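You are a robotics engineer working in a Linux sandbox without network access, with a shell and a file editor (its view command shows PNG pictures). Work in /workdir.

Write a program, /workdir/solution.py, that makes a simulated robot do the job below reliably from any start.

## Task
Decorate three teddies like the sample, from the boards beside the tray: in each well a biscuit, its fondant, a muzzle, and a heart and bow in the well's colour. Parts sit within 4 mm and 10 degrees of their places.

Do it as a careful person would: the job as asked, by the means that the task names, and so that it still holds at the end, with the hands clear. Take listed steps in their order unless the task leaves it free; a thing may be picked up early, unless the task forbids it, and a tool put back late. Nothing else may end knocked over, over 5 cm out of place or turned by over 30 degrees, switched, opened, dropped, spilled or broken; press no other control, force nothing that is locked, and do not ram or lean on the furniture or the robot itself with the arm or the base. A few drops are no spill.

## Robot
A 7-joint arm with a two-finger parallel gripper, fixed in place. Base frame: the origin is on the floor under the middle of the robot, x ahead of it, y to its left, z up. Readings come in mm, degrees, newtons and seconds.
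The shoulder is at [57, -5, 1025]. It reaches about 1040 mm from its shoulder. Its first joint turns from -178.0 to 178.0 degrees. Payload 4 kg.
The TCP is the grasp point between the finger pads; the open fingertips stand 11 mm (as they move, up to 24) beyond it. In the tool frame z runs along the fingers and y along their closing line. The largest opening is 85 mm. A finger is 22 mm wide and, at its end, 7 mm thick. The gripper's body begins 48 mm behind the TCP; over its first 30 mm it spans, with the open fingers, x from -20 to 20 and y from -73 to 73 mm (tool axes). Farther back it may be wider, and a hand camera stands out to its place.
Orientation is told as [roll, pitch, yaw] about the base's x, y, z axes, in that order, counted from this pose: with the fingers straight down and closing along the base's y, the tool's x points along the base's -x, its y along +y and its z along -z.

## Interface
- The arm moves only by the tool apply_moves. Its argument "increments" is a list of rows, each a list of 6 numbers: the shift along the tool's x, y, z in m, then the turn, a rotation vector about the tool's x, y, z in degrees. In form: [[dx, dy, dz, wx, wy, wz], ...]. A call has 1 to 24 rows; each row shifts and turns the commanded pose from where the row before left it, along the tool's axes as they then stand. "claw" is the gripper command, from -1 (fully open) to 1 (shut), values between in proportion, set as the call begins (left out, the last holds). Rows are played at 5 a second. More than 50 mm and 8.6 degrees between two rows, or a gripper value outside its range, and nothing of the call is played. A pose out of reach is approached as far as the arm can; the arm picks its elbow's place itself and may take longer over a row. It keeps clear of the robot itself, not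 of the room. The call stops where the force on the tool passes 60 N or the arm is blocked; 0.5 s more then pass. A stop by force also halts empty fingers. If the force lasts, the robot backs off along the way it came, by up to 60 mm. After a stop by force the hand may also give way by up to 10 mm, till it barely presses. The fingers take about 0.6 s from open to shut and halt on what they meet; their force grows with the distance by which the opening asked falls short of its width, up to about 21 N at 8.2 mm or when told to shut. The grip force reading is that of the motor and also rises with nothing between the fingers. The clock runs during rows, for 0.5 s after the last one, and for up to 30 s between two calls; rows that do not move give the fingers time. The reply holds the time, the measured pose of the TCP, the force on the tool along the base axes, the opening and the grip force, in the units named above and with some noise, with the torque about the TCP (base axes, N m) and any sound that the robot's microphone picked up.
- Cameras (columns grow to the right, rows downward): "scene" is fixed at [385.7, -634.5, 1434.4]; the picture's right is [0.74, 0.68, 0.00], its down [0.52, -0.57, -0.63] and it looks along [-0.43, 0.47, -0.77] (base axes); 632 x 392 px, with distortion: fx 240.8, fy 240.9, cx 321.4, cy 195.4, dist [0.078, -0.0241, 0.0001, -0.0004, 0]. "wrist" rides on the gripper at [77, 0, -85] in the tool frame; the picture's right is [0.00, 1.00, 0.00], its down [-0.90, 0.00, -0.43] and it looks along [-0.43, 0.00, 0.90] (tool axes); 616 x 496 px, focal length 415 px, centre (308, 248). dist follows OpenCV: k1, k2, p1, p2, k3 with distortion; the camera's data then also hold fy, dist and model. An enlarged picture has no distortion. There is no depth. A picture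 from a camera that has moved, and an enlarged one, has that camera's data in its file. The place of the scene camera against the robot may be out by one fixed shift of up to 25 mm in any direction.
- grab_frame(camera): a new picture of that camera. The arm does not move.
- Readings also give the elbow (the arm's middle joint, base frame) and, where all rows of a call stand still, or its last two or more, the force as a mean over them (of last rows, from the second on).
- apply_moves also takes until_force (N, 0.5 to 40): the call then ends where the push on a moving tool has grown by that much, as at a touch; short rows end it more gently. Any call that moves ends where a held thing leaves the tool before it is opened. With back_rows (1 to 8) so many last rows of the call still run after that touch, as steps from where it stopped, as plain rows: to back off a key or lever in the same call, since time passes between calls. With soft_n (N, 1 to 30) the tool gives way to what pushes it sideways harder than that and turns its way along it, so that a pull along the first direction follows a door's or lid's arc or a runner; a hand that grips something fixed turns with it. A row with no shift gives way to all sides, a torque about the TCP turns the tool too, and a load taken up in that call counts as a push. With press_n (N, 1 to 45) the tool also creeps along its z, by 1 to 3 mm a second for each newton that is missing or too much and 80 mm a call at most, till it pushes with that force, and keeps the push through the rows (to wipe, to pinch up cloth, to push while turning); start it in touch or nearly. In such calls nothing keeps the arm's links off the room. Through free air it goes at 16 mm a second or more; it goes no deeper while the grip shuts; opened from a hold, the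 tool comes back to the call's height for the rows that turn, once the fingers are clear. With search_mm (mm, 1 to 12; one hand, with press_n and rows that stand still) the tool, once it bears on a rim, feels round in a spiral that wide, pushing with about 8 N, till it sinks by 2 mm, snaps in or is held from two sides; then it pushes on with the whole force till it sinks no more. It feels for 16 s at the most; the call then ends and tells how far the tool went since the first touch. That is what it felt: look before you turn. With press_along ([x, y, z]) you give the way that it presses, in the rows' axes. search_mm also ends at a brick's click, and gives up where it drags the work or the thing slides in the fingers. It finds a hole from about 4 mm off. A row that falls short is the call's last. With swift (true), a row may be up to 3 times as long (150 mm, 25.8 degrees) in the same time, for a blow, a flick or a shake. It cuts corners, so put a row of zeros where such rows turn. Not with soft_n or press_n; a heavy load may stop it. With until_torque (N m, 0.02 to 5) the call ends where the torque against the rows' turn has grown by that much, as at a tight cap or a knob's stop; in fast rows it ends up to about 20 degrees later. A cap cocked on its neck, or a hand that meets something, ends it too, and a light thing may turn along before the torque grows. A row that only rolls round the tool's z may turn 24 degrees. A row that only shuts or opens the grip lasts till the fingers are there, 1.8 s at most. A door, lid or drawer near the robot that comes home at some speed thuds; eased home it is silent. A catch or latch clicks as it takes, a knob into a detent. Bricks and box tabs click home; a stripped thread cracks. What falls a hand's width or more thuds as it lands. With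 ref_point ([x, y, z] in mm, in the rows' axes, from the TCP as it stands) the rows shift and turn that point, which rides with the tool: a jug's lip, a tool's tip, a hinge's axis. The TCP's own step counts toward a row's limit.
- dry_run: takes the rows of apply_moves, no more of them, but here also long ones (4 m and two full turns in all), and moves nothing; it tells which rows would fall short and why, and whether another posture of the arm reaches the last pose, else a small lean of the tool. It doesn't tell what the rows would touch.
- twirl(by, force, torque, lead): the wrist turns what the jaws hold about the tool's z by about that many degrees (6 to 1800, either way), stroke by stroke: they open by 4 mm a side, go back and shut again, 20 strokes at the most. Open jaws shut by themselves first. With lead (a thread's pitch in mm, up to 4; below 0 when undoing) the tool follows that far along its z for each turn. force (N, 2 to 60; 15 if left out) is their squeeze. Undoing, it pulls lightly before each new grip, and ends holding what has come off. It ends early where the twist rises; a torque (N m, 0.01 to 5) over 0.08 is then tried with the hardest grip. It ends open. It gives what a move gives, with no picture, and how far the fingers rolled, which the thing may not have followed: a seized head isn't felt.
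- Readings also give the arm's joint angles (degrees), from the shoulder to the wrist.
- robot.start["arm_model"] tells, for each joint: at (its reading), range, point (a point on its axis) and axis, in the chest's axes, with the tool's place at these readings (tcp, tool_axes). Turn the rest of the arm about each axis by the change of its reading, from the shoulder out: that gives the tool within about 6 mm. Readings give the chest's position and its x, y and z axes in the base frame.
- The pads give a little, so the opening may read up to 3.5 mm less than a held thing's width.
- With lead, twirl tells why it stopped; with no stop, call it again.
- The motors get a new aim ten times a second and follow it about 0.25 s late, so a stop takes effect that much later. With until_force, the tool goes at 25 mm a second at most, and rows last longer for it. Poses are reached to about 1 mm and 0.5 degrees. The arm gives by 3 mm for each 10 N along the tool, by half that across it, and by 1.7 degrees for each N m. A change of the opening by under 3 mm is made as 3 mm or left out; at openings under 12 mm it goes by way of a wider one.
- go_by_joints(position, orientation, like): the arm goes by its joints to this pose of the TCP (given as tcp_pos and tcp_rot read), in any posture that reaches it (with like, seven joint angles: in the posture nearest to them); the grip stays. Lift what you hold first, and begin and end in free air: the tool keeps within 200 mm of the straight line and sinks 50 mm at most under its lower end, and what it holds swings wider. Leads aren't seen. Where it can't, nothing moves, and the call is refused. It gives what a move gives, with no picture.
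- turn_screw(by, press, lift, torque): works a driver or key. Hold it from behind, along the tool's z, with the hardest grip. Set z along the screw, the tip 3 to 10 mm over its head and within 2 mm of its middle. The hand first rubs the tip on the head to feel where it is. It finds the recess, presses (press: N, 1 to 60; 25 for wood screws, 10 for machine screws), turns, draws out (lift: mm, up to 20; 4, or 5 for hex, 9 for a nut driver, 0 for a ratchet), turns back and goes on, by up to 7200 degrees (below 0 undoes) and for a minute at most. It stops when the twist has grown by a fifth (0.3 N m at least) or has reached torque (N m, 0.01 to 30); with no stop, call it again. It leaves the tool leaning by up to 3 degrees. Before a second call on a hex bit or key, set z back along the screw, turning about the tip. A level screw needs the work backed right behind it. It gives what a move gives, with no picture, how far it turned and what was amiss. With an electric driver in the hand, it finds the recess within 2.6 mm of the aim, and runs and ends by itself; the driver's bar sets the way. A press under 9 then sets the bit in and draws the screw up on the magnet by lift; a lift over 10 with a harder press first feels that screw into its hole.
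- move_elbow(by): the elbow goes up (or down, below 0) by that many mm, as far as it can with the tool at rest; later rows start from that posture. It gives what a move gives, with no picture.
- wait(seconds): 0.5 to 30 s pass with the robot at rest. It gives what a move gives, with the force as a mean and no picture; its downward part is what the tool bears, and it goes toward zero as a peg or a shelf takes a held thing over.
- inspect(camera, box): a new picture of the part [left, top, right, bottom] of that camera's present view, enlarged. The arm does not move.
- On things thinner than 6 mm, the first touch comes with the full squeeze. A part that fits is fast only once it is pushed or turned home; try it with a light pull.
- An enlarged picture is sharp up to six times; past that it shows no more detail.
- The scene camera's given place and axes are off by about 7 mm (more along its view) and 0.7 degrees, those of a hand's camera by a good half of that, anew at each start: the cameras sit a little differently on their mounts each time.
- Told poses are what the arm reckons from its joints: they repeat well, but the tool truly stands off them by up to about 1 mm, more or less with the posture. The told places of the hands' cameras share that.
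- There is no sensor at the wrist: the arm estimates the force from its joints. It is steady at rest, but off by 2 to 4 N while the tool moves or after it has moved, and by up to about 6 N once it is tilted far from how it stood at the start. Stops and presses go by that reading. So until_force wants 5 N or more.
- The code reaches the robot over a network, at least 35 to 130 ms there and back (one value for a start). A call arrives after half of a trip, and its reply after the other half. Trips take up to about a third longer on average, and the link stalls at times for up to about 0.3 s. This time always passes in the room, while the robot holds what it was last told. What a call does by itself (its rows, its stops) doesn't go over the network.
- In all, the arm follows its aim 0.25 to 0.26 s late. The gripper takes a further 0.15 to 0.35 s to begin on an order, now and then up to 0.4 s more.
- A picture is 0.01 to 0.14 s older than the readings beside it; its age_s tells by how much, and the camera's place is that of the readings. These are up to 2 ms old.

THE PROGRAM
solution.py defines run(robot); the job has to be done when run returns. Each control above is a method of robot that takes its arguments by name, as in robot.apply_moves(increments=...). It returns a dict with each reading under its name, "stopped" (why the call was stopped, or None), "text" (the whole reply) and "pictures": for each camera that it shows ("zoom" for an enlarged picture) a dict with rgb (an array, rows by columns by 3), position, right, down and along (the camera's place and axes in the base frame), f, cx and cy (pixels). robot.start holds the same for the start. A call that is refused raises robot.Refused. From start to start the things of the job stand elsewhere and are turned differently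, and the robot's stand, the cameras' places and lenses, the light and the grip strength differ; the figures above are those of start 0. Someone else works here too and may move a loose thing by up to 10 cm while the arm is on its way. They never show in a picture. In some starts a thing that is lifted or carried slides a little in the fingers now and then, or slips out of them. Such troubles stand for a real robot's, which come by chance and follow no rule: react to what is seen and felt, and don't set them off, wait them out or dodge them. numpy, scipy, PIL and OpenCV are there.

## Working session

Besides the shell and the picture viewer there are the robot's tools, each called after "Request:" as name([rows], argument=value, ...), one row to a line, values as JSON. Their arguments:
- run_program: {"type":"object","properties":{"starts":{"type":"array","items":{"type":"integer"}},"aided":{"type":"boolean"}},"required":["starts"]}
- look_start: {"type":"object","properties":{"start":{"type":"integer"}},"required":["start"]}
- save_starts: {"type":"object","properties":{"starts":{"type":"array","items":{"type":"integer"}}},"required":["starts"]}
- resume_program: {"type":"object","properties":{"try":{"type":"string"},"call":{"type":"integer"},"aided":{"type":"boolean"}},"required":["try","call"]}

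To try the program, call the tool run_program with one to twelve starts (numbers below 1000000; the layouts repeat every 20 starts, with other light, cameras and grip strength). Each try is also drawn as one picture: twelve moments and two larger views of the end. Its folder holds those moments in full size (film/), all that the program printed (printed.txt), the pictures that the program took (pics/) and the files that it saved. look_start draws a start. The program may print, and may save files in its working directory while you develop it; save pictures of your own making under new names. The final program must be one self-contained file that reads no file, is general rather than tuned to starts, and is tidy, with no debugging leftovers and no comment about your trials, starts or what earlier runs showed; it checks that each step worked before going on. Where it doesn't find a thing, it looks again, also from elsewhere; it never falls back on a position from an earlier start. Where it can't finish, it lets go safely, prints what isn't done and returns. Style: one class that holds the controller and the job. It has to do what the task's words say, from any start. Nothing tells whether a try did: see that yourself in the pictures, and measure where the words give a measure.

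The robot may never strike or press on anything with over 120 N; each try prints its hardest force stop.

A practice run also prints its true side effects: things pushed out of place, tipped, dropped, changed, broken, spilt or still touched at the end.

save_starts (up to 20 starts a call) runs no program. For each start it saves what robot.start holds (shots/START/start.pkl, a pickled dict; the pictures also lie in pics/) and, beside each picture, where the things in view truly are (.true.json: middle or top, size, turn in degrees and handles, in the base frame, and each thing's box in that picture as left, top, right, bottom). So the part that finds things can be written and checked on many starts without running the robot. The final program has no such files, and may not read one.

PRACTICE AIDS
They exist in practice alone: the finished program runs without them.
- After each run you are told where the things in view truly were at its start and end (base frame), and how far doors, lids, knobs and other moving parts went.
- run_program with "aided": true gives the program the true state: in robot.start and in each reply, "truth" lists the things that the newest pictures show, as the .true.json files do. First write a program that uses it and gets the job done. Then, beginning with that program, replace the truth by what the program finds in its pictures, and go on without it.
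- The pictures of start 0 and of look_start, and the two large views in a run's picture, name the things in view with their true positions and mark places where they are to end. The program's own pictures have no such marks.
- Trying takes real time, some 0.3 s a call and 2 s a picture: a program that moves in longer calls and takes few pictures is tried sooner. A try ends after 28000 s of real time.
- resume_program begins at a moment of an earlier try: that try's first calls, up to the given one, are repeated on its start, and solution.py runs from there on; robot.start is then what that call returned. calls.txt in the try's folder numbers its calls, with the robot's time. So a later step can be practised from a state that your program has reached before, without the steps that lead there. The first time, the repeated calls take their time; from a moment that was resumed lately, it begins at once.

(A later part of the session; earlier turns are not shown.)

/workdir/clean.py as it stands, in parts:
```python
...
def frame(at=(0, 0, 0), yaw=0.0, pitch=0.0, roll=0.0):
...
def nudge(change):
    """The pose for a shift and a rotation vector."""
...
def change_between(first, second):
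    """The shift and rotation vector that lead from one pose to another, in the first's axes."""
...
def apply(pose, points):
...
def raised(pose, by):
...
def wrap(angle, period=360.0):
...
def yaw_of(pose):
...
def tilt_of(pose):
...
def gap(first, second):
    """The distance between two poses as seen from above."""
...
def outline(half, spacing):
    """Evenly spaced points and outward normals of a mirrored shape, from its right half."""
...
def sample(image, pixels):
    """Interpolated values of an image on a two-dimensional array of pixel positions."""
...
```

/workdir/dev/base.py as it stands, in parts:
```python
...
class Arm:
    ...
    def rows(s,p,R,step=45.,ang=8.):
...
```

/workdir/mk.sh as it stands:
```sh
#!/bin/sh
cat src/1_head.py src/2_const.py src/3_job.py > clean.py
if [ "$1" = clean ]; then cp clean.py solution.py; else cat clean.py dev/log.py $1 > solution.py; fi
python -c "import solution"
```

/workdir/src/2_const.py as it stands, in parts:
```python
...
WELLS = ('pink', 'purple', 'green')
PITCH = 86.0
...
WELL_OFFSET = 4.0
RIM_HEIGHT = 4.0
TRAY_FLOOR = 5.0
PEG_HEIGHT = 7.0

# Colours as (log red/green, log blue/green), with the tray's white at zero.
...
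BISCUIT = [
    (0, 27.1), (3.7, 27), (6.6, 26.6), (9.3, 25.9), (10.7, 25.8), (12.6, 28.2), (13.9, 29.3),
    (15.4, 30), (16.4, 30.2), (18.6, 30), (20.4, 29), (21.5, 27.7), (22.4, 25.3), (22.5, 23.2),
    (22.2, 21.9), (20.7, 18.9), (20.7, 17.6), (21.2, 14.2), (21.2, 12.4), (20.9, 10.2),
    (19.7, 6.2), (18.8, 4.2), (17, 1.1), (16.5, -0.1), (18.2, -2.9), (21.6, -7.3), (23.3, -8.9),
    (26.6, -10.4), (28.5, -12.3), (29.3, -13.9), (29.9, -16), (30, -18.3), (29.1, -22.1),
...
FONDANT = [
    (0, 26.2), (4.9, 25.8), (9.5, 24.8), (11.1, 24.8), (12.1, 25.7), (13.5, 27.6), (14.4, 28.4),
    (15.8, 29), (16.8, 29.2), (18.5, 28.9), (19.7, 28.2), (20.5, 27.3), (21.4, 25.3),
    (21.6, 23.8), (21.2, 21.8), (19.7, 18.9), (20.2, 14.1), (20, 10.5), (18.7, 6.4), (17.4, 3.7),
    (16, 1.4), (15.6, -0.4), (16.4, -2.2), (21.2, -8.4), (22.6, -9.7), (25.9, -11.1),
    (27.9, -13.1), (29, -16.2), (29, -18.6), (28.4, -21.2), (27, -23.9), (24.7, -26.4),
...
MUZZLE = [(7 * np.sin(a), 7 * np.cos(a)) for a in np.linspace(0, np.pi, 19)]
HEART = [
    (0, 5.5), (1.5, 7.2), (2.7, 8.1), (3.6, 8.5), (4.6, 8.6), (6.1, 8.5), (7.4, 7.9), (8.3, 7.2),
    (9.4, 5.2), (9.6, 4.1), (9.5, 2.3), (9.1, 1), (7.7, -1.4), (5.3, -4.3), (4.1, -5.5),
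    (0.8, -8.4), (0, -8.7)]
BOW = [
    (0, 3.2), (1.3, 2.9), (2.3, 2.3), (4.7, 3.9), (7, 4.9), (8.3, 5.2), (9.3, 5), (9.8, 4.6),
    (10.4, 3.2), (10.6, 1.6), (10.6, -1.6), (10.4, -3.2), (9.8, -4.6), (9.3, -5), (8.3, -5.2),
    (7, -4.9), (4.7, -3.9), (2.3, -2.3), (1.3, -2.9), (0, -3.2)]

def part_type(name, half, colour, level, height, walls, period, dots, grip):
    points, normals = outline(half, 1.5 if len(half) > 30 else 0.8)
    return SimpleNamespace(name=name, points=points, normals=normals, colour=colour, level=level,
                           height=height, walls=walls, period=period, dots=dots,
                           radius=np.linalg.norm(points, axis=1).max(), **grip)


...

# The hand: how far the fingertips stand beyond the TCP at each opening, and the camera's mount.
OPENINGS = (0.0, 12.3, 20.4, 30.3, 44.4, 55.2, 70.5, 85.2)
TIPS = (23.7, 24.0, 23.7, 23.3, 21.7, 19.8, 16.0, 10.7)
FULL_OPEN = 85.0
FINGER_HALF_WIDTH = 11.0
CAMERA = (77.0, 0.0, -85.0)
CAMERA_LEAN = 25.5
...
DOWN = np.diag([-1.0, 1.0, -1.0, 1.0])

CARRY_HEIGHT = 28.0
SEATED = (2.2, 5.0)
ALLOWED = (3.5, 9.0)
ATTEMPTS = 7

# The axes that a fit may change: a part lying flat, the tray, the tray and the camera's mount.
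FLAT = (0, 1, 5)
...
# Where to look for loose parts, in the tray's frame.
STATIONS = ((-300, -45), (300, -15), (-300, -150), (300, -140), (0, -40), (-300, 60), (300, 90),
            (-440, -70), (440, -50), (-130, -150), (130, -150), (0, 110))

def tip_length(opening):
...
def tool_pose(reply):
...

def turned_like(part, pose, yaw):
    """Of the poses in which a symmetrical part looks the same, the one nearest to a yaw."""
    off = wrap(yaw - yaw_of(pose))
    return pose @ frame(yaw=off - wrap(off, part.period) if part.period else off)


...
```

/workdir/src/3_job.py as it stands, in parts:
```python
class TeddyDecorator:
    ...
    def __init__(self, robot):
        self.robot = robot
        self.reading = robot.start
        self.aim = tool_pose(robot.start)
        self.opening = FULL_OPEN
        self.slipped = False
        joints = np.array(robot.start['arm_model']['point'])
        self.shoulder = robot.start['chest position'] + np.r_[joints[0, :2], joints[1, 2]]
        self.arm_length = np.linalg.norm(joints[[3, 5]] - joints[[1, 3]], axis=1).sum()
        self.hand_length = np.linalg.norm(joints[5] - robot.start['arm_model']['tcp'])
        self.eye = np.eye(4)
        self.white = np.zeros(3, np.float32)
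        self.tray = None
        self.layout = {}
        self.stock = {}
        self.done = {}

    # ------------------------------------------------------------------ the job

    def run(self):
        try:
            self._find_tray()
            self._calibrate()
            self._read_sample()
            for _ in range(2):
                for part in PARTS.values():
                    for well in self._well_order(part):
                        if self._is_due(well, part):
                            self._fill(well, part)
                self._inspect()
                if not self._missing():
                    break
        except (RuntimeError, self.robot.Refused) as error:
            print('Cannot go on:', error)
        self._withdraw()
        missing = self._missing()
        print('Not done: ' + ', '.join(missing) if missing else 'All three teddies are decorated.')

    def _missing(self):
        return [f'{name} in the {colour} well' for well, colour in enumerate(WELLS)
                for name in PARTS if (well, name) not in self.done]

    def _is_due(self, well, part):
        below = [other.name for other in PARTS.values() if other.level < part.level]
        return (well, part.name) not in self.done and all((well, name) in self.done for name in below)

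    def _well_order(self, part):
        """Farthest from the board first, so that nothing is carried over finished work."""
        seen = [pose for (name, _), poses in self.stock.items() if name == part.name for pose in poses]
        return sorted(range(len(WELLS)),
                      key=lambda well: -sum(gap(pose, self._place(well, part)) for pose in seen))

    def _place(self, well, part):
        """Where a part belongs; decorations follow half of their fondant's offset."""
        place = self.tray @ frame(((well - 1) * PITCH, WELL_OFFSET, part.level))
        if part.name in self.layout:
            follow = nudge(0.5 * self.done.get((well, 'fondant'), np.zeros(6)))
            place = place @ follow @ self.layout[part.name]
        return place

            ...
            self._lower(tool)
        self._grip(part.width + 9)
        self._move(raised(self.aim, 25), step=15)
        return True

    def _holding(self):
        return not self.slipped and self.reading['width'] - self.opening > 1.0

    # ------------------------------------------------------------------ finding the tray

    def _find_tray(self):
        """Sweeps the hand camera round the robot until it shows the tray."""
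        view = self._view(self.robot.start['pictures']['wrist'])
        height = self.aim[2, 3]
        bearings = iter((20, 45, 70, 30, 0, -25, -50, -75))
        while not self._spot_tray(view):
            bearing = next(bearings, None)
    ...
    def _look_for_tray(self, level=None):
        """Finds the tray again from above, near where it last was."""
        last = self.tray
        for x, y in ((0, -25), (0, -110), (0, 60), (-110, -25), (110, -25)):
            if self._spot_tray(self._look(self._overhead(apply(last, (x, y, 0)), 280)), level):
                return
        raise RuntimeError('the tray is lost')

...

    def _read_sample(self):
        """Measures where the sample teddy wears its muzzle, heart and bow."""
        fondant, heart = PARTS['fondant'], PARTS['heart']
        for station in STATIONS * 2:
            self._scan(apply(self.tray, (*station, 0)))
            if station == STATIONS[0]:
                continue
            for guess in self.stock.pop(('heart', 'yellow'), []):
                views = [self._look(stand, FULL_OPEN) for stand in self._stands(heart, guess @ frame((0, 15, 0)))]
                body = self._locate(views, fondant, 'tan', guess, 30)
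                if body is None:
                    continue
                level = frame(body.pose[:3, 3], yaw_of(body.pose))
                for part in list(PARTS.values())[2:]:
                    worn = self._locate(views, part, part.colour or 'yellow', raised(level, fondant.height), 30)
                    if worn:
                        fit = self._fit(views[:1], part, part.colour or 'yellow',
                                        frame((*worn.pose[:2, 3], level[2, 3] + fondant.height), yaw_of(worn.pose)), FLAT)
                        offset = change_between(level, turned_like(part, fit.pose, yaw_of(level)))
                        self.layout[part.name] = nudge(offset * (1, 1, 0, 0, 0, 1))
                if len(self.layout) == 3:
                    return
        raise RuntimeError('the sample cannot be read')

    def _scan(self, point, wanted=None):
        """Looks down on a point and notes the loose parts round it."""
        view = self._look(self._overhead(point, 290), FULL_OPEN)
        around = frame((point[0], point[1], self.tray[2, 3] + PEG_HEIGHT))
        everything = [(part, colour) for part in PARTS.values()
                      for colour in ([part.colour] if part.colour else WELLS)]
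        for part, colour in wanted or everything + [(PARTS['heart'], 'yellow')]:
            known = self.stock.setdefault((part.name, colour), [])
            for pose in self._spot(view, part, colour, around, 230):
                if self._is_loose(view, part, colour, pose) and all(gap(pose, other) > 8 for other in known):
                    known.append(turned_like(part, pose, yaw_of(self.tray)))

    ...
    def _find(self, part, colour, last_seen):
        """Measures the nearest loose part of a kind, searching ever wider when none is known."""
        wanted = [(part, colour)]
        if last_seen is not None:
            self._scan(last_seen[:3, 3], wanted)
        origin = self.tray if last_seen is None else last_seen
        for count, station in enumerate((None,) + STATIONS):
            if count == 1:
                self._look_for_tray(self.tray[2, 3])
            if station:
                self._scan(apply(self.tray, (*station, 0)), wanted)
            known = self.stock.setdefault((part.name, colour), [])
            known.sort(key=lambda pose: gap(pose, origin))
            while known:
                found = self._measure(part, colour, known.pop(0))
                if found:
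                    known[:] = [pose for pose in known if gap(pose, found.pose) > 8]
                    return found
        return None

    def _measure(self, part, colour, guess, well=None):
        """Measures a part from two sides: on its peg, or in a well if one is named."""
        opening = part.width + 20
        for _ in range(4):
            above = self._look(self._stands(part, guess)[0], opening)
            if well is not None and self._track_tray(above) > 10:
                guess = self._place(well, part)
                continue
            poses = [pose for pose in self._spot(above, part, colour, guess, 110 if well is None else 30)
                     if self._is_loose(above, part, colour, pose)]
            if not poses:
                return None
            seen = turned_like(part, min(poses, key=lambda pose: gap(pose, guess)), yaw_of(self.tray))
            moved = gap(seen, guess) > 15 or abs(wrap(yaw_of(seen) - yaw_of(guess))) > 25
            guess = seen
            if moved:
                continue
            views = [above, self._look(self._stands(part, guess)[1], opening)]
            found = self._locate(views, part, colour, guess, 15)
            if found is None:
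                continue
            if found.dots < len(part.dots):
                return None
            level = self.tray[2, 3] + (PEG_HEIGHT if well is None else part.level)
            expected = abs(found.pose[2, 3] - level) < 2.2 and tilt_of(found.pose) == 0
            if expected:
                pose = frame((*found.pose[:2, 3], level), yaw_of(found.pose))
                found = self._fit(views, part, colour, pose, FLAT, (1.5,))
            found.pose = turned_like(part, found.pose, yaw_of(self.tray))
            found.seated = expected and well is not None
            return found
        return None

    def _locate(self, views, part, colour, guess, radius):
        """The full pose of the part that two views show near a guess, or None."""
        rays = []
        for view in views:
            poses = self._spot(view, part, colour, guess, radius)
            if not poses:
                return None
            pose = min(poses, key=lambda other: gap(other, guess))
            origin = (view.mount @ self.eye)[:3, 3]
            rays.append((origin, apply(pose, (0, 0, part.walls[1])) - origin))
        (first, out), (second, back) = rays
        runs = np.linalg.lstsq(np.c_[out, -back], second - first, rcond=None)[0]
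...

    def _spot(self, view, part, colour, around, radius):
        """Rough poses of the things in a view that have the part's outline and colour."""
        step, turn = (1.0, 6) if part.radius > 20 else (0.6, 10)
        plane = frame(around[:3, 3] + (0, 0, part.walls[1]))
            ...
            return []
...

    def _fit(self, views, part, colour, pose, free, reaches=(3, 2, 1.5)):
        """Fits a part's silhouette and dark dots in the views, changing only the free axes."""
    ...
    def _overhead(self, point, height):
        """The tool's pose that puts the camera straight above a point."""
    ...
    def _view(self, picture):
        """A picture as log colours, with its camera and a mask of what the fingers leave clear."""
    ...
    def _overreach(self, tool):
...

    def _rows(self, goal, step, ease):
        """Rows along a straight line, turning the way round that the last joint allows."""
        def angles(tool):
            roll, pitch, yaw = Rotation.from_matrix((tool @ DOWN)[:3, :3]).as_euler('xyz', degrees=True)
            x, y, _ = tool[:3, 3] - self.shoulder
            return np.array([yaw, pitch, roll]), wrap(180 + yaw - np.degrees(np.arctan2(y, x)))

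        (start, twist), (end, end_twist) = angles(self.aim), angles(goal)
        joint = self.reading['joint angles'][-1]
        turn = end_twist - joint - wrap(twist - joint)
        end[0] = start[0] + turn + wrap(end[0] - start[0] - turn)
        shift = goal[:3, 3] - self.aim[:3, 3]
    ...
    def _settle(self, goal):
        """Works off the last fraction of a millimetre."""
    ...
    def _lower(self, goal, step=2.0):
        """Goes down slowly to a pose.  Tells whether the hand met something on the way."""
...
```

View /workdir/pics/a.png

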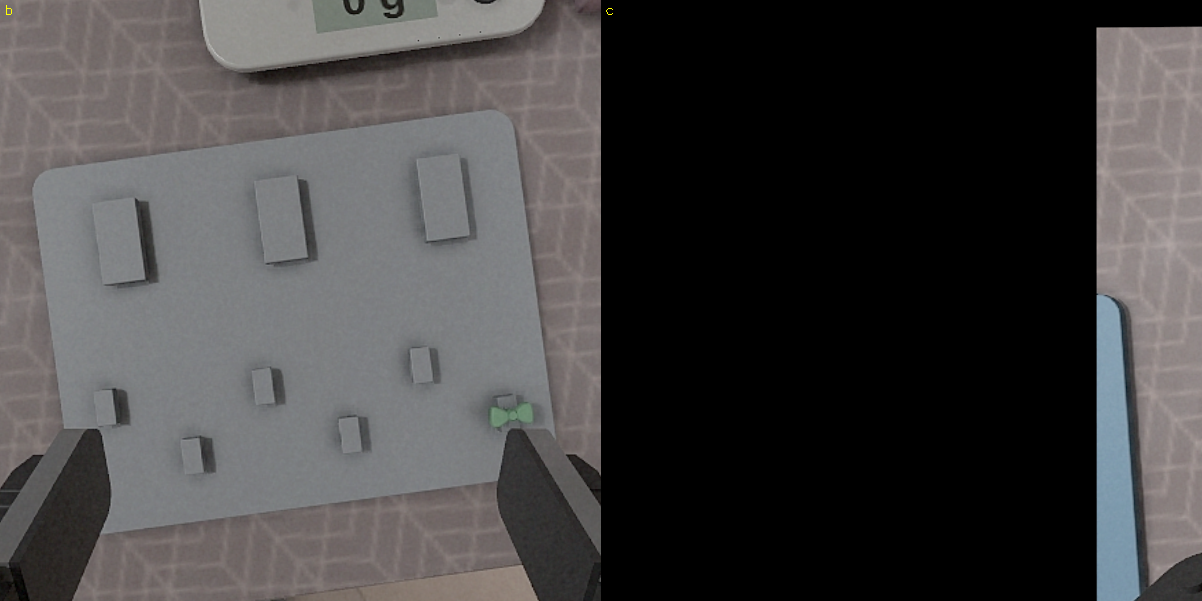

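```bash
cd /workdir && cp -r src src_v1 && python - <<'EOF'
p='src/2_const.py'; s=open(p).read()
a=s.index("def part_type("); b=s.index("# The hand:")
s=s[:a]+'''TEDDY_GRIPS = [(0, -17.5), (90, 17), (90, -17), (52, 0), (-52, 0)]
EYES = [(-9.9, 16, 3.3), (9.9, 16, 3.3)]
FINGER_HALF_WIDTH = 11.0


def grip_across(points, turn, offset):
    """A grip on an outline: its frame (x along the closing line), width and contact points."""
    turned = apply(frame(yaw=-turn), points)
    strip = turned[abs(turned[:, 1] - offset) < FINGER_HALF_WIDTH]
    ends = strip[[strip[:, 0].argmin(), strip[:, 0].argmax()]]
    return SimpleNamespace(frame=frame(yaw=turn) @ frame((ends[:, 0].mean(), offset, 0)),
                           width=np.ptp(ends[:, 0]), contacts=apply(frame(yaw=turn), ends))


def part_type(name, half, colour, level, height, walls, period, depth, grips, dots=()):
    """A kind of part.  level: its underside's height in the well; walls: where its upright side
    begins and ends; period: the turn after which it looks the same; depth: how far the
    fingertips reach below it; grips: turns and offsets, the best first; dots: eyes or nose."""
    large = len(half) > 30
    points, normals = outline(half, 1.5 if large else 0.8)
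    return SimpleNamespace(name=name, points=points, normals=normals, colour=colour, level=level,
                           height=height, walls=walls, period=period, depth=depth, dots=dots,
                           large=large, radius=np.linalg.norm(points, axis=1).max(),
                           grips=[grip_across(points, *grip) for grip in grips])


def shifted(*grips):
    return [(turn, offset + shift) for shift in (0, -6, 6) for turn, offset in grips]


PARTS = {part.name: part for part in (
    part_type('biscuit', BISCUIT, 'golden', 0, 6, (0.5, 5), 360, -1, [(0, 8)] + TEDDY_GRIPS),
    part_type('fondant', FONDANT, 'tan', 6, 3, (0.3, 2.5), 360, 3, [(0, 7.5)] + TEDDY_GRIPS, EYES),
    part_type('muzzle', MUZZLE, 'cream', 9, 5, (0.5, 3.5), 0, 0.7,
              shifted(*((turn, 0) for turn in (0, 30, -30, 60, -60, 90))), [(0, 0, 5)]),
    part_type('heart', HEART, None, 9, 4.5, (0.5, 3.5), 360, 1,
              shifted((0, 2), (90, 0), (40, 0), (-40, 0))),
    part_type('bow', BOW, None, 9, 4, (0.5, 3), 180, 1, shifted((0, 0), (90, 0))))}
DECORATIONS = [PARTS[name] for name in ('muzzle', 'heart', 'bow')]

'''+s[b:]
s=s.replace("FULL_OPEN = 85.0\nFINGER_HALF_WIDTH = 11.0\n","FULL_OPEN = 85.0\n")
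s=s.replace('''CARRY_HEIGHT = 28.0
SEATED = (2.2, 5.0)
ALLOWED = (3.5, 9.0)
ATTEMPTS = 7
''','''# The fingers close in one go from a little wider than a part to well under its width: a first
# touch with an opening just under the width comes far harder and dents sugar.
CLEARANCE = 8.0
SQUEEZE = 4.8
LEAST_OVERLAP = 1.5

CARRY_HEIGHT = 21.0
SEATED = (2.7, 7.0)
ALLOWED = (3.5, 9.0)
ATTEMPTS = 9
ROUNDS = 3
MAP_REACH = 700
''')
s=s.replace("RIM_HEIGHT = 4.0\nTRAY_FLOOR = 5.0\nPEG_HEIGHT = 7.0\n","SLAB = (270.0, 100.0)\nRIM_HEIGHT = 4.0\nTABLE_HEIGHT = -5.0\n\n# Each loose part lies on a peg of its board.\nPEG_HEIGHT = 7.0\nLARGE_PEG = (22.0, 44.0)\nSMALL_PEG = (9.0, 18.0)\n")
s=s.replace('''STATIONS = ((-300, -45), (300, -15), (-300, -150), (300, -140), (0, -40), (-300, 60), (300, 90),
            (-440, -70), (440, -50), (-130, -150), (130, -150), (0, 110))''','''BOARDS = ((300, -10), (300, -140), (-300, -160), (-300, -45))
STATIONS = BOARDS + ((0, -40), (-300, 60), (300, 90), (440, -50), (130, -150), (-130, -150),
                     (-440, -70), (0, 110))''')
s=s.replace('''def turned_like(''','''def rectangle(size):
    return np.array([(-1, -1, 0), (1, -1, 0), (1, 1, 0), (-1, 1, 0)]) * (*size, 0) / 2


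def footprints(width, opening):
    """Points under both fingertips, in the tool's frame, on their way between two openings."""
    x, y = np.meshgrid(np.linspace(-1, 1, 9) * FINGER_HALF_WIDTH,
                       np.linspace(width / 2, opening / 2 + 7, 6))
    return np.dstack([np.r_[x, x], np.r_[y, -y], np.full((12, 9), tip_length(width))])


def overlap(part, pose, grip, tool):
    """How far the fingertips reach down the part's sides."""
    tops = apply(np.linalg.inv(tool) @ pose, grip.contacts + (0, 0, part.height))
    return tip_length(grip.width) - tops[:, 2].max()


def turned_like(''')
open(p,'w').write(s)

p='src/3_job.py'; s=open(p).read()
s=s.replace("        self.stock = {}\n","        self.stock = {}\n        self.pegs = []\n")
a=s.index("    def run(self):"); b=s.index("    # ------------------------------------------------------------------ finding the tray")
s=s[:a]+'''    def run(self):
        try:
            self._find_tray()
            self._calibrate()
            self._survey()
            for _ in range(ROUNDS):
                for part in PARTS.values():
                    for well in self._well_order(part):
                        if self._is_due(well, part):
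                            self._fill(well, part)
                for well in range(len(WELLS)):
                    self._inspect(well)
                if not self._missing():
                    break
        except (RuntimeError, self.robot.Refused) as error:
            print('Cannot go on:', error)
        self._withdraw()
        missing = self._missing()
        print('Not done: ' + ', '.join(missing) if missing else 'All three teddies are decorated.')

    def _missing(self):
        return [f'{name} in the {colour} well' for well, colour in enumerate(WELLS)
                for name in PARTS if (well, name) not in self.done]

    def _is_due(self, well, part):
        below = [(well, other.name) for other in PARTS.values() if other.level < part.level]
        return (well, part.name) not in self.done and all(key in self.done for key in below)

    def _well_order(self, part):
        """Farthest from the board first, so that nothing is carried over finished work."""
        poses = [pose for (name, _), known in self.stock.items() if name == part.name
                 for pose in known]
        return sorted(range(len(WELLS)),
                      key=lambda well: -sum(gap(pose, self._place(well, part)) for pose in poses))

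    def _place(self, well, part):
        """Where a part belongs: midway between what the well and what the layer below it ask."""
        middle = frame(((well - 1) * PITCH, WELL_OFFSET, 0))
        below = None if part.level == 0 else 'biscuit' if part.large else 'fondant'
        offset = change_between(middle, self.done.get((well, below), middle))
        layer = nudge(offset * (0.5, 0.5, 0, 0, 0, 0.5) + (0, 0, part.level, 0, 0, 0))
        return self.tray @ middle @ layer @ self.layout.get(part.name, np.eye(4))

    def _accept(self, well, part, pose, limits):
        """Notes a part as done if it lies flat at its place within the limits."""
        place = self._place(well, part)
        pose = turned_like(part, pose, yaw_of(place))
        offset = change_between(place, pose)
        if np.linalg.norm(offset[:3]) > limits[0] or abs(offset[5]) > limits[1] or tilt_of(pose) > 1:
            return False
        self.done[well, part.name] = np.linalg.inv(self.tray) @ pose
        return True

    def _fill(self, well, part):
        """Brings one part to its place, starting over wherever a check fails."""
        colour = part.colour or WELLS[well]
        others = [other for other in range(len(WELLS)) if part.colour and other != well]
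        last_seen, failed, deliveries = None, [], 0
        for _ in range(ATTEMPTS):
            pose = self._find(part, colour, last_seen)
            if pose is None or self._accept(well, part, pose, SEATED if deliveries < 3 else ALLOWED):
                return
            last_seen = pose
            if any(self._is_due(other, part) and self._accept(other, part, pose, SEATED)
                   for other in others):
                continue
            held = self._pick(well, part, pose, failed)
            if held and self._put(well, part, colour, *held):
                deliveries += 1
                pose = self._measure(part, colour, self._place(well, part), well)
                if pose is not None and self._accept(well, part, pose, SEATED):
                    return
            last_seen = self.aim
            if held and not part.large:
                self._inspect(well)
                if not self._is_due(well, part):
                    break
        self._scan(last_seen[:3, 3], [(part, colour)])

    def _inspect(self, well):
        """Looks at a teddy once more and reopens the places that are no longer right."""
        fondant = PARTS['fondant']
        if (well, fondant.name) not in self.done:
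            return
        for _ in range(3):
            views = [self._look(stand, FULL_OPEN)
                     for stand in self._stands(fondant, self._place(well, fondant))]
            if self._track_tray(views[-1]) < 1.5:
                break
        for part in [fondant] + DECORATIONS:
            last = self.done.pop((well, part.name), None)
            if last is not None:
                colour = part.colour or WELLS[well]
                fit = self._fit(views, part, colour, self.tray @ last, FLAT, (4, 2, 1.5))
                if not (self._is_due(well, part) and fit.match > 0.6
                        and self._accept(well, part, fit.pose, ALLOWED)):
                    self.stock.setdefault((part.name, colour), []).append(self.tray @ last)

    def _withdraw(self):
        """Sets down what is still held, opens the hand and takes it clear of the work."""
        if self._holding():
            self._lower(raised(self.aim, TABLE_HEIGHT - CARRY_HEIGHT))
            self._grip(self.reading['width'] + CLEARANCE)
        if self.tray is not None:
            self._move(raised(self.aim, max(0, self.tray[2, 3] + 200 - self.aim[2, 3])))
        self._grip(FULL_OPEN)

    # ------------------------------------------------------------------ picking and placing

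    def _pick(self, well, part, pose, failed):
        """Grips and lifts a measured part.  Gives the grip and the part's pose in the hand, or
        adds the grip to those that failed."""
        index, tool = self._choose_grip(well, part, pose, failed)
        grip = part.grips[index]
        wide = grip.width + CLEARANCE
        self._move(tool @ frame((0, 0, -25)), opening=wide)
        self._move(tool @ frame((0, 0, -9)), step=15)
        if self._lower(tool):
            self._settle(raised(self.aim, tip_length(grip.width) - tip_length(wide) + 0.2))
        if overlap(part, pose, grip, tool_pose(self.reading)) > LEAST_OVERLAP:
            self._grip(grip.width - SQUEEZE)
            self.slipped = False
            hold = np.linalg.inv(tool_pose(self.reading)) @ pose
            if self._holding():
                self._move(self._at_carry_height(self.aim, part, grip, hold), step=10)
            if self._holding():
                failed.clear()
                return grip, hold
            self._grip(wide)
        self._move(self.aim @ frame((0, 0, -30)))
        failed.append(index)
        return None

    def _choose_grip(self, well, part, pose, failed):
        """The grip and the tool's pose that reach down the part's sides best, clear of all that
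        is known to stand round it, within the arm's reach and with the least lean."""
        lowest = apply(pose, part.points)[:, 2].min() - self.tray[2, 3]
        relief = self._relief(TABLE_HEIGHT if lowest < TABLE_HEIGHT / 2 else 0)
        if self._is_on_peg(pose):
            relief[:] = 0
            self.pegs.append((pose, rectangle(LARGE_PEG if part.large else SMALL_PEG)))
        to_place = self._place(well, part) @ np.linalg.inv(pose)
        choices = []
        for (index, grip), turn, lean in itertools.product(
                enumerate(part.grips), (-90, 90), range(-36, 37, 3)):
            tool = grip_pose(pose, grip, part.depth, turn, lean)
            tool = raised(tool, max(0, self._rise_needed(relief, tool, grip.width) + 0.2))
            twist = max(abs(self._twist(end)) for end in (tool, to_place @ tool))
            cost = (0.3 * bool(index) + 0.02 * index + 1.5 * failed.count(index)
                    + 0.03 * abs(lean) + 0.001 * twist + 0.2 * max(0, twist - 140)
                    + self._overreach(raised(tool, 30)) - min(overlap(part, pose, grip, tool), 4))
            choices.append((cost, index, tool))
        return min(choices, key=lambda choice: choice[0])[1:]

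    def _put(self, well, part, colour, grip, hold):
        """Carries the held part to its well and lets it go there.  Tells whether it arrived."""
        for _ in range(3):
            tool = self._place(well, part) @ np.linalg.inv(hold)
            self._move(self._at_carry_height(tool, part, grip, hold), step=25, careful=True)
            if not self._holding():
                return False
            view = self._look()
            if self._track_tray(view) < 10:
                break
        tool = self._place(well, part) @ np.linalg.inv(self._seen_hold(view, part, colour, hold))
        tool = raised(tool, max(0.5, self._rise_needed(self._relief(0), tool, grip.width) + 1))
        self._move(raised(tool, 6), step=10, careful=True)
        if self._holding():
            self._lower(tool)
        self._grip(grip.width + CLEARANCE)
        self._move(raised(self.aim, 25), step=15)
        return True

    def _seen_hold(self, view, part, colour, hold):
        """The part's pose in the hand as a view shows it.  A part that has sunk in the fingers
        looks shifted towards the camera, so such a shift is put down to both."""
        for reaches in ((4, 2, 1.5), (8, 4, 2, 1.5)):
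            fit = self._fit([view], part, colour, view.tool @ hold, FLAT, reaches)
            if fit.match > 0.6:
                change = change_between(view.tool @ hold, fit.pose)
                change[5] -= np.clip(change[5], -25 / part.radius, 25 / part.radius)
                seen = hold @ nudge(change)
                sunk = np.clip(0.6 * (seen[0, 3] - hold[0, 3]), 0, 1.2)
                return frame((-sunk, 0, 1.4 * sunk)) @ seen
        return hold

    def _at_carry_height(self, tool, part, grip, hold):
        points = np.vstack([apply(hold, part.points), *footprints(grip.width, grip.width)])
        return raised(tool, self.tray[2, 3] + CARRY_HEIGHT - apply(tool, points)[:, 2].min())

    def _holding(self):
        return not self.slipped and self.reading['width'] - self.opening > 1.0

    def _is_on_tray(self, pose):
        return (abs(change_between(self.tray, pose)[:2]) < np.divide(SLAB, 2)).all()

    def _is_on_peg(self, pose):
        return abs(pose[2, 3] - self.tray[2, 3] - PEG_HEIGHT) < 0.01 and not self._is_on_tray(pose)

    def _relief(self, floor):
        """A map of the heights of all that is known to stand on the table, in the tray's frame."""
        biscuit = PARTS['biscuit']
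        rim = biscuit.points + 4 * biscuit.normals
        solids = [(0, self.tray, rectangle(SLAB))] + [(PEG_HEIGHT, *peg) for peg in self.pegs]
        solids += [(RIM_HEIGHT, self._place(well, biscuit), rim) for well in range(len(WELLS))]
        solids += [(PARTS[name].level + PARTS[name].height, self.tray @ pose, PARTS[name].points)
                   for (_, name), pose in self.done.items()]
        solids += [(PEG_HEIGHT + PARTS[name].height, pose, PARTS[name].points)
                   for (name, _), known in self.stock.items() for pose in known
                   if not self._is_on_tray(pose)]
        relief = np.full((2 * MAP_REACH,) * 2, floor, np.float32)
        for height, pose, shape in sorted(solids, key=lambda solid: solid[0]):
            cells = apply(np.linalg.inv(self.tray) @ pose, shape)[:, :2] + MAP_REACH
            cv2.fillPoly(relief, [np.round(cells).astype(np.int32)], height)
        return cv2.dilate(relief, np.ones((3, 3)))

    def _rise_needed(self, relief, tool, width):
        """How much higher the tool has to be for the fingertips to clear the relief."""
        points = apply(np.linalg.inv(self.tray) @ tool, footprints(width, width + CLEARANCE))
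        return (sample(relief, points[..., :2] + MAP_REACH + 0.5) - points[..., 2]).max()

'''+s[b:]

a=s.index("    def _read_sample(self):"); b=s.index("    def _scan(")
s=s[:a]+'''    def _survey(self):
        """Notes the parts on the boards, and looks further until the sample is read."""
        for station in BOARDS:
            self._scan(apply(self.tray, (*station, 0)))
        for station in STATIONS[::-1] * 2:
            if any(self._read_sample(heart) for heart in self.stock.pop(('heart', 'yellow'))):
                return
            self._scan(apply(self.tray, (*station, 0)))
        raise RuntimeError('the sample cannot be read')

    def _read_sample(self, heart):
        """Measures where the teddy with this yellow heart wears its decorations."""
        fondant = PARTS['fondant']
        stands = self._stands(PARTS['heart'], heart @ frame((0, 15, 0)))
        views = [self._look(stand, FULL_OPEN) for stand in stands]
        body = self._locate(views, fondant, fondant.colour, heart, 30)
        if body is None:
            return False
        top = frame(body.pose[:3, 3] + (0, 0, fondant.height), yaw_of(body.pose))
        for part in DECORATIONS:
            colour = part.colour or 'yellow'
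            worn = self._locate(views, part, colour, top, 30)
            if worn is None:
                return False
            level = frame((*worn.pose[:2, 3], top[2, 3]), yaw_of(worn.pose))
            pose = self._fit(views[:1], part, colour, level, FLAT).pose
            self.layout[part.name] = np.linalg.inv(top) @ turned_like(part, pose, yaw_of(top))
        return True

'''+s[b:]
s=s.replace('''                found = self._measure(part, colour, known.pop(0))
                if found:
                    known[:] = [pose for pose in known if gap(pose, found.pose) > 8]
                    return found
''','''                found = self._measure(part, colour, known.pop(0))
                if found is not None:
                    known[:] = [pose for pose in known if gap(pose, found) > part.radius]
                    return found
''')
s=s.replace('''        """Measures a part from two sides: on its peg, or in a well if one is named."""
        opening = part.width + 20
''','''        """The pose of a part from two views: of a loose one, or of one just put in a well."""
        opening = part.grips[0].width + 20
''')
s=s.replace('''            if well is not None and self._track_tray(above) > 10:
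                guess = self._place(well, part)
                continue
''','''            last = self.tray
            if self._is_on_tray(guess) and self._track_tray(above) > 10:
                guess = self.tray @ np.linalg.inv(last) @ guess
                continue
''')
a=s.index("            level = self.tray[2, 3] + (PEG_HEIGHT if well"); b=s.index("    def _locate(")
s=s[:a]+'''            return turned_like(part, self._levelled(views, part, colour, found.pose), yaw_of(self.tray))
        return None

    def _levelled(self, views, part, colour, pose):
        """A sharper pose for a part that lies flat at the height of its peg or of its place."""
        on_tray = self._is_on_tray(pose)
        level = self.tray[2, 3] + (part.level if on_tray else PEG_HEIGHT)
        slack = 4.5 if on_tray and not part.large else 2.2
        if abs(pose[2, 3] - level) + np.sin(np.radians(tilt_of(pose))) * part.radius > slack:
            return pose
        flat = frame((*pose[:2, 3], level), yaw_of(pose))
        return self._fit(views, part, colour, flat, FLAT, (2, 1.5)).pose

    def _stands(self, part, pose):
        """Two viewpoints for a part: from straight above, and from just over its grip."""
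        turn = np.clip(wrap(yaw_of(pose) - yaw_of(self.tray)), -45, 45)
        height = max(pose[2, 3] + 30, self.tray[2, 3] + 30)
        over = frame((*pose[:2, 3], height), yaw_of(self.tray) + turn)
        tool = min((grip_pose(over, part.grips[0], 0, -90, lean)
                    for lean in sorted(range(-30, 31, 3), key=abs)), key=self._overreach)
        return tool @ frame((-55, 0, -35)), tool

'''+s[b:]
s=s.replace("(1.0, 6) if part.radius > 20 else (0.6, 10)","(1.0, 6) if part.large else (0.6, 10)")
s=s.replace('''    def _rows(self, goal, step, ease):
        """Rows along a straight line, turning the way round that the last joint allows."""
        def angles(tool):
            roll, pitch, yaw = Rotation.from_matrix((tool @ DOWN)[:3, :3]).as_euler('xyz', degrees=True)
            x, y, _ = tool[:3, 3] - self.shoulder
            return np.array([yaw, pitch, roll]), wrap(180 + yaw - np.degrees(np.arctan2(y, x)))

        (start, twist), (end, end_twist) = angles(self.aim), angles(goal)
        joint = self.reading['joint angles'][-1]
        turn = end_twist - joint - wrap(twist - joint)
''','''    def _twist(self, tool):
        """About the angle that the last joint takes at a pose."""
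        x, y, _ = tool[:3, 3] - self.shoulder
        return wrap(180 + yaw_of(tool @ DOWN) - np.degrees(np.arctan2(y, x)))

    def _rows(self, goal, step, ease):
        """Rows along a straight line, turning the way round that the last joint allows."""
        start, end = (Rotation.from_matrix((tool @ DOWN)[:3, :3]).as_euler('ZYX', degrees=True)
                      for tool in (self.aim, goal))
        joint = self.reading['joint angles'][-1]
        turn = self._twist(goal) - joint - wrap(self._twist(self.aim) - joint)
''')
open(p,'w').write(s)

p='src/2_const.py'; s=open(p).read()
s=s.replace('''def overlap(''','''def grip_pose(pose, grip, depth, turn, lean):
    """The tool's pose for a grip on a part, leaning about the closing line."""
    tips = pose @ grip.frame @ frame((0, 0, -depth), turn, lean)
    return tips @ DOWN @ frame((0, 0, -tip_length(grip.width)))


def overlap(''')
open(p,'w').write(s)
EOF
cat > dev/log.py <<'EOF'


# ---------------- development logging
import pickle, time, traceback
np.set_printoptions(suppress=True, precision=1, linewidth=200)
TN={'biscuit':'bare teddy biscuit','fondant':'fondant teddy cover','heart':'tummy heart','bow':'sugar bow','muzzle':'sugar muzzle'}
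def ps(T): return None if T is None else '(%.1f %.1f %.1f y%.1f t%.1f)'%(*T[:3,3],yaw_of(T),tilt_of(T))
class Logged(TeddyDecorator):
    def __init__(s,robot):
        super().__init__(robot); s.lines=[]; s.truth=robot.start.get('truth',[]); s.pics=[]; s.ncall=0; s.notes=[]; s.tag=''
    def log(s,*a): s.lines.append('%4.0f c%d p%d '%(s.reading['clock'],s.ncall,len(s.pics))+' '.join(str(x) for x in a))
    def note(s,*a): s.log('!!',*a); s.notes.append(s.lines[-1])
    def tr(s,name,T):
        c=[t for t in s.truth if t['name']==TN.get(name,name)]
        if not c: return ''
        t=min(c,key=lambda t:np.linalg.norm(np.array(t['centre'][:2])-T[:2,3]))
        return 'true(%d %d z%d-%d y%d t%d)'%(*t['centre'][:2],*t['foot_top_z'],t['yaw'],t['tilt'])
    def _play(s,rows,opening=None,**o):
        ok=super()._play(rows,opening,**o); s.ncall+=(len(rows)+23)//24 if ok else 1; r=s.reading; s.truth=r.get('truth',s.truth)
        if not ok:
            why=r['stopped'] or 'reach'; why='SLIP' if 'left the' in why else 'touch' if 'changed by' in why else why[:70]
            (s.log if why=='touch' and s.tag=='cal' else s.note)('stop',why,r['tcp_pos'],r['width'])
        snd=[l for l in r['text'].splitlines() if 'sound' in l.lower() or 'heard' in l.lower()]
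        if snd: s.note(snd)
        return ok
    def _look(s,stand=None,opening=None):
        if stand is not None: s._move(stand,opening=opening)
        g=s.robot.grab_frame(camera='wrist'); s.ncall+=1; s.truth=g.get('truth',s.truth); p=g['pictures']['wrist']
        s.pics.append(dict(tag=s.tag,pic={**p,'rgb':cv2.imencode('.png',p['rgb'],[cv2.IMWRITE_PNG_COMPRESSION,1])[1]},reading={k:v for k,v in s.reading.items() if k in('tcp_pos','tcp_rot','width','joint angles','clock')},truth=s.truth,eye=s.eye,white=s.white,tray=s.tray,done=dict(s.done)))
        return s._view(p)
    def _calibrate(s):
        s.tag='cal'; super()._calibrate(); s.log('cal',change_between(np.eye(4),s.eye).round(2).tolist(),ps(s.tray),s.tr('teddy tray',s.tray),s.white)
    def _track_tray(s,view):
        d=super()._track_tray(view)
        if d>1.5: s.note('tray moved %.1f'%d,ps(s.tray),s.tr('teddy tray',s.tray))
        return d
    def _survey(s):
        s.tag='sample'; super()._survey(); s.log('layout',{k:ps(v) for k,v in s.layout.items()},{k:len(v) for k,v in s.stock.items()})
    def _scan(s,point,wanted=None):
        if wanted: s.tag='scan'
        super()._scan(point,wanted)
        if wanted: s.log('scan',np.round(point[:2]),[tuple(p[:2,3].round().astype(int).tolist()) for p in s.stock[wanted[0][0].name,wanted[0][1]]],s.tr(wanted[0][0].name,frame(point)))
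    def _locate(s,views,part,colour,guess,radius):
        f=super()._locate(views,part,colour,guess,radius)
        s.log('  locate',part.name,f and '%s m %.2f dots %d'%(ps(f.pose),f.match,f.dots)); return f
    def _measure(s,part,colour,guess,well=None):
        s.tag=f'{part.name} {colour} '+('find' if well is None else 'check'); f=super()._measure(part,colour,guess,well)
        (s.note if f is None else s.log)(' measure',part.name,well,ps(f),s.tr(part.name,guess if f is None else f),change_between(s._place(well,part),f)[[0,1,5]] if f is not None and well is not None else '')
        return f
    def _choose_grip(s,well,part,pose,failed):
        i,tool=super()._choose_grip(well,part,pose,failed); s.cur=(part,pose,part.grips[i])
        s.log('  choose',i,'tilt %.0f overlap %.1f twist %.0f'%(tilt_of(tool@DOWN),overlap(*s.cur,tool),s._twist(tool))); return i,tool
    def _grip(s,o):
        closing=o<s.opening; super()._grip(o); r=s.reading
        if closing: s.log('  grip ask %.1f w %.1f F %.1f overlap %.1f'%(o,r['width'],r['gripper_force'],overlap(*s.cur,tool_pose(r))))
    def _pick(s,well,part,pose,failed):
        h=super()._pick(well,part,pose,failed)
        if h is None: s.note(' pick failed',part.name,s.tr(part.name,s.aim))
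        return h
    def _seen_hold(s,view,part,colour,hold):
        h=super()._seen_hold(view,part,colour,hold); d=change_between(hold,h)
        (s.note if h is hold or abs(d[:2]).max()>2.5 else s.log)('  held',part.name,d[[0,1,2,5]],ps(view.tool@h),s.tr(part.name,view.tool@h),'w',s.reading['width']); return h
    def _put(s,well,part,colour,*a):
        s.tag=f'{part.name} {colour} hover'; ok=super()._put(well,part,colour,*a)
        if not ok: s.note(' put failed',part.name,s.tr(part.name,s.aim))
        return ok
    def _fill(s,well,part):
        s.log('FILL',well,part.name); super()._fill(well,part)
        if (well,part.name) not in s.done: s.note('fill failed',well,part.name)
    def _inspect(s,well):
        s.tag='inspect'; before=set(s.done); super()._inspect(well)
        if before-set(s.done): s.note('reopened',before-set(s.done))
    def score(s):
        s._look(s._overhead(s.tray[:3,3],290),85); T=s.truth
        tr=[t for t in T if t['name']=='teddy tray']
        if not tr: return
        I=np.linalg.inv(frame([*tr[0]['centre'][:2],755],tr[0]['yaw'])); out=[]; worst=np.zeros(3)
        for k,y in dict(biscuit=0,fondant=0,muzzle=7,heart=-15.5,bow=22.5).items():
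            for w in range(3):
                c=[(apply(I,[*t['centre'][:2],t['foot_top_z'][0]])-((w-1)*86,4+y,PARTS[k].level),t) for t in T if t['name']==TN[k]]
                if not c: out.append(f'{k[:3]}{w} unseen'); continue
                d,t=min(c,key=lambda x:np.linalg.norm(x[0]))
                e=(np.linalg.norm(d),abs(wrap(t['yaw']-tr[0]['yaw'],PARTS[k].period)) if PARTS[k].period else 0,t['tilt']); worst=np.maximum(worst,e)
                s.log('score',k,w,d,e[1:])
                if e[0]>2.4 or e[1]>5 or e[2]>3: out.append('%s%d %.1f/%d/%d'%(k[:3],w,*e))
        print('worst',worst,' '.join(out))
def run(robot):
    j=Logged(robot); t0=time.process_time()
    try:
        j.run()
        if 'truth' in robot.start: j.score()
    except Exception: print(traceback.format_exc()[-900:])
    open('log.txt','w').write('\n'.join(j.lines)+'\n'); pickle.dump(j.pics,open('pics.pkl','wb'))
    print('cpu %.0f pics %d notes %d slips %d'%(time.process_time()-t0,len(j.pics),len(j.notes),sum('SLIP' in n for n in j.notes)))
EOF
cat > dev/drop.py <<'EOF'
class X(Logged):
    """Lets go of each part once, at a random point of its way, to exercise the recovery."""
    dropped=None
    def _fill(s,well,part):
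        if s.dropped is None: s.dropped=set(); s.rng=np.random.default_rng(int(time.time()))
        s.key=(well,part.name); super()._fill(well,part)
    def _move(s,goal,opening=None,step=45.0,careful=False):
        if careful and step==25 and s.key not in s.dropped and s._holding():
            s.dropped.add(s.key); rows=s._rows(goal,step,True); k=int(s.rng.integers(1,len(rows)-2))
            if s._play(rows[:k]) :
                s._play(rows[k:k+4],s.opening+12); s.slipped=True; s.note('DROP',s.key)
            return
        super()._move(goal,opening,step,careful)
Logged=X
EOF
./mk.sh dev/drop.py
```

```text
(no output)
```

Request:
run_program(starts=[9,13], aided=true)

```text
start 9: the program ran to its end; ended at 2309 s after 1555 calls; force stops 0; side effects: td fondant0 broken; picture: runs/017_start9/film.png
truly, at the start (base frame, mm): teddy tray middle [438.0, 395.0, 754.0], turned -47.0 degrees; bare teddy biscuit middle [176.0, 655.0, 765.0], turned -41.0 degrees; fondant teddy cover middle [620.0, 229.0, 764.0], turned -49.0 degrees; tummy heart middle [652.0, 68.0, 764.0], turned -49.0 degrees; sugar bow middle [550.0, 139.0, 765.0], turned -49.0 degrees; bare teddy biscuit middle [238.0, 601.0, 765.0], turned -41.0 degrees; fondant teddy cover middle [674.0, 167.0, 764.0], turned -49.0 degrees; tummy heart middle [547.0, 188.0, 764.0], turned -49.0 degrees; sugar bow middle [603.0, 78.0, 765.0], turned -49.0 degrees; bare teddy biscuit middle [300.0, 548.0, 765.0], turned -41.0 degrees; fondant teddy cover middle [728.0, 106.0, 764.0], turned -49.0 degrees; sugar muzzle middle [243.0, 469.0, 764.0], turned -41.0 degrees; tummy heart middle [599.0, 128.0, 764.0], turned -49.0 degrees; sugar bow middle [656.0, 18.0, 764.0],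 turned -49.0 degrees
truly, at the end (base frame, mm): teddy tray middle [437.0, 393.0, 754.0], turned -47.0 degrees; bare teddy biscuit middle [380.0, 458.0, 758.0], turned -46.0 degrees; fondant teddy cover middle [413.0, 432.0, 764.0], turned -57.0 degrees; sugar muzzle middle [502.0, 340.0, 767.0], turned -39.0 degrees; tummy heart middle [373.0, 453.0, 767.0], turned -42.0 degrees; sugar bow middle [402.0, 479.0, 767.0], turned -48.0 degrees; bare teddy biscuit middle [440.0, 395.0, 758.0], turned -47.0 degrees; fondant teddy cover middle [386.0, 464.0, 763.0], turned -49.0 degrees; tummy heart middle [543.0, 187.0, 764.0], turned -48.0 degrees; sugar bow middle [602.0, 77.0, 764.0], turned -49.0 degrees; bare teddy biscuit middle [499.0, 333.0, 758.0], turned -46.0 degrees; fondant teddy cover middle [497.0, 335.0, 763.0], turned -46.0 degrees; sugar muzzle middle [389.0, 469.0, 767.0], turned -35.0 degrees; tummy heart middle [486.0, 324.0, 767.0], turned 129.0 degrees; sugar bow middle [606.0, 115.0, 757.0], turned 47.0 degrees; rolling pin middle [643.0, 416.0, 763.0], turned 170.0 degrees
truly, parts that move: kitchen scale tare button slides from 0 (shut) to 2 (open) mm: -0 at the start, -0 to -0 on the way, -0 at the end; pink gift box lid turns from 0 (shut) to 125 (open) degrees: -0 at the start, -0 to -0 on the way, -0 at the end
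Not done: fondant in the pink well, muzzle in the pink well, heart in the pink well, bow in the pink well, fondant in the purple well, muzzle in the purple well, heart in the purple well, bow in the purple well, bow in the green well
worst [172.9 176.  180. ] fon0 7.2/2/0 fon1 45.3/10/7 fon2 2.7/1/0 muz0 6.2/0/0 muz1 83.1/0/0 muz2 2.9/0/0 hea0 5.8/5/0 hea1 83.9/176/180 hea2 2.1/176/180 bow0 6.6/1/0 bow1 87.0/1/0 bow2 172.9/1/0
cpu 173 pics 454 notes 128 slips 3

start 13: the program ran to its end; ended at 1366 s after 1129 calls; force stops 0; side effects: none; picture: runs/017_start13/film.png
truly, at the start (base frame, mm): teddy tray middle [479.0, 391.0, 754.0], turned -39.0 degrees; bare teddy biscuit middle [235.0, 669.0, 765.0], turned -48.0 degrees; fondant teddy cover middle [641.0, 269.0, 764.0], turned -45.0 degrees; sugar muzzle middle [217.0, 543.0, 764.0], turned -48.0 degrees; tummy heart middle [683.0, 111.0, 764.0], turned -45.0 degrees; sugar bow middle [577.0, 174.0, 765.0], turned -45.0 degrees; bare teddy biscuit middle [289.0, 607.0, 765.0], turned -48.0 degrees; fondant teddy cover middle [699.0, 211.0, 764.0], turned -45.0 degrees; sugar muzzle middle [247.0, 509.0, 764.0], turned -48.0 degrees; tummy heart middle [570.0, 224.0, 764.0], turned -45.0 degrees; bare teddy biscuit middle [344.0, 546.0, 765.0], turned -48.0 degrees; fondant teddy cover middle [757.0, 153.0, 764.0], turned -45.0 degrees; sugar muzzle middle [277.0, 476.0, 764.0], turned -48.0 degrees; sugar bow middle [690.0, 61.0, 764.0], turned -45.0 degrees; sample teddy middle [165.0, 604.0, 763.0], turned -48.0 degrees; biscuit board middle [250.0, 573.0, 756.0], turned -48.0 degrees
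truly, at the end (base frame, mm): teddy tray middle [476.0, 393.0, 754.0], turned -39.0 degrees; bare teddy biscuit middle [411.0, 451.0, 758.0], turned -39.0 degrees; fondant teddy cover middle [411.0, 452.0, 763.0], turned -39.0 degrees; tummy heart middle [401.0, 439.0, 767.0], turned 143.0 degrees; sugar bow middle [424.0, 468.0, 767.0], turned -39.0 degrees; bare teddy biscuit middle [478.0, 397.0, 758.0], turned -39.0 degrees; fondant teddy cover middle [478.0, 398.0, 763.0], turned -39.0 degrees; sugar muzzle middle [547.0, 346.0, 767.0], turned -53.0 degrees; tummy heart middle [469.0, 385.0, 767.0], turned -40.0 degrees; sugar bow middle [492.0, 413.0, 767.0], turned -38.0 degrees; bare teddy biscuit middle [545.0, 342.0, 758.0], turned -39.0 degrees; fondant teddy cover middle [543.0, 341.0, 763.0], turned -39.0 degrees; sugar muzzle middle [422.0, 394.0, 757.0], turned -159.0 degrees; tummy heart middle [534.0, 329.0, 767.0], turned -36.0 degrees; sugar bow middle [559.0, 360.0, 767.0], turned -39.0 degrees; rolling pin middle [678.0, 452.0, 763.0], turned 170.0 degrees
truly, parts that move: pink gift box lid turns from 0 (shut) to 125 (open) degrees: -0 at the start, -0 to -0 on the way, -0 at the end; kitchen scale tare button slides from 0 (shut) to 2 (open) mm: -0 at the start, -0 to -0 on the way, -0 at the end
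Not done: muzzle in the pink well, muzzle in the purple well
worst [ 62.6 178.  180. ] fon2 2.6/0/0 muz0 62.6/0/180 muz1 62.0/0/180 muz2 3.1/0/0 hea0 1.2/178/180
cpu 97 pics 394 notes 120 slips 2
```

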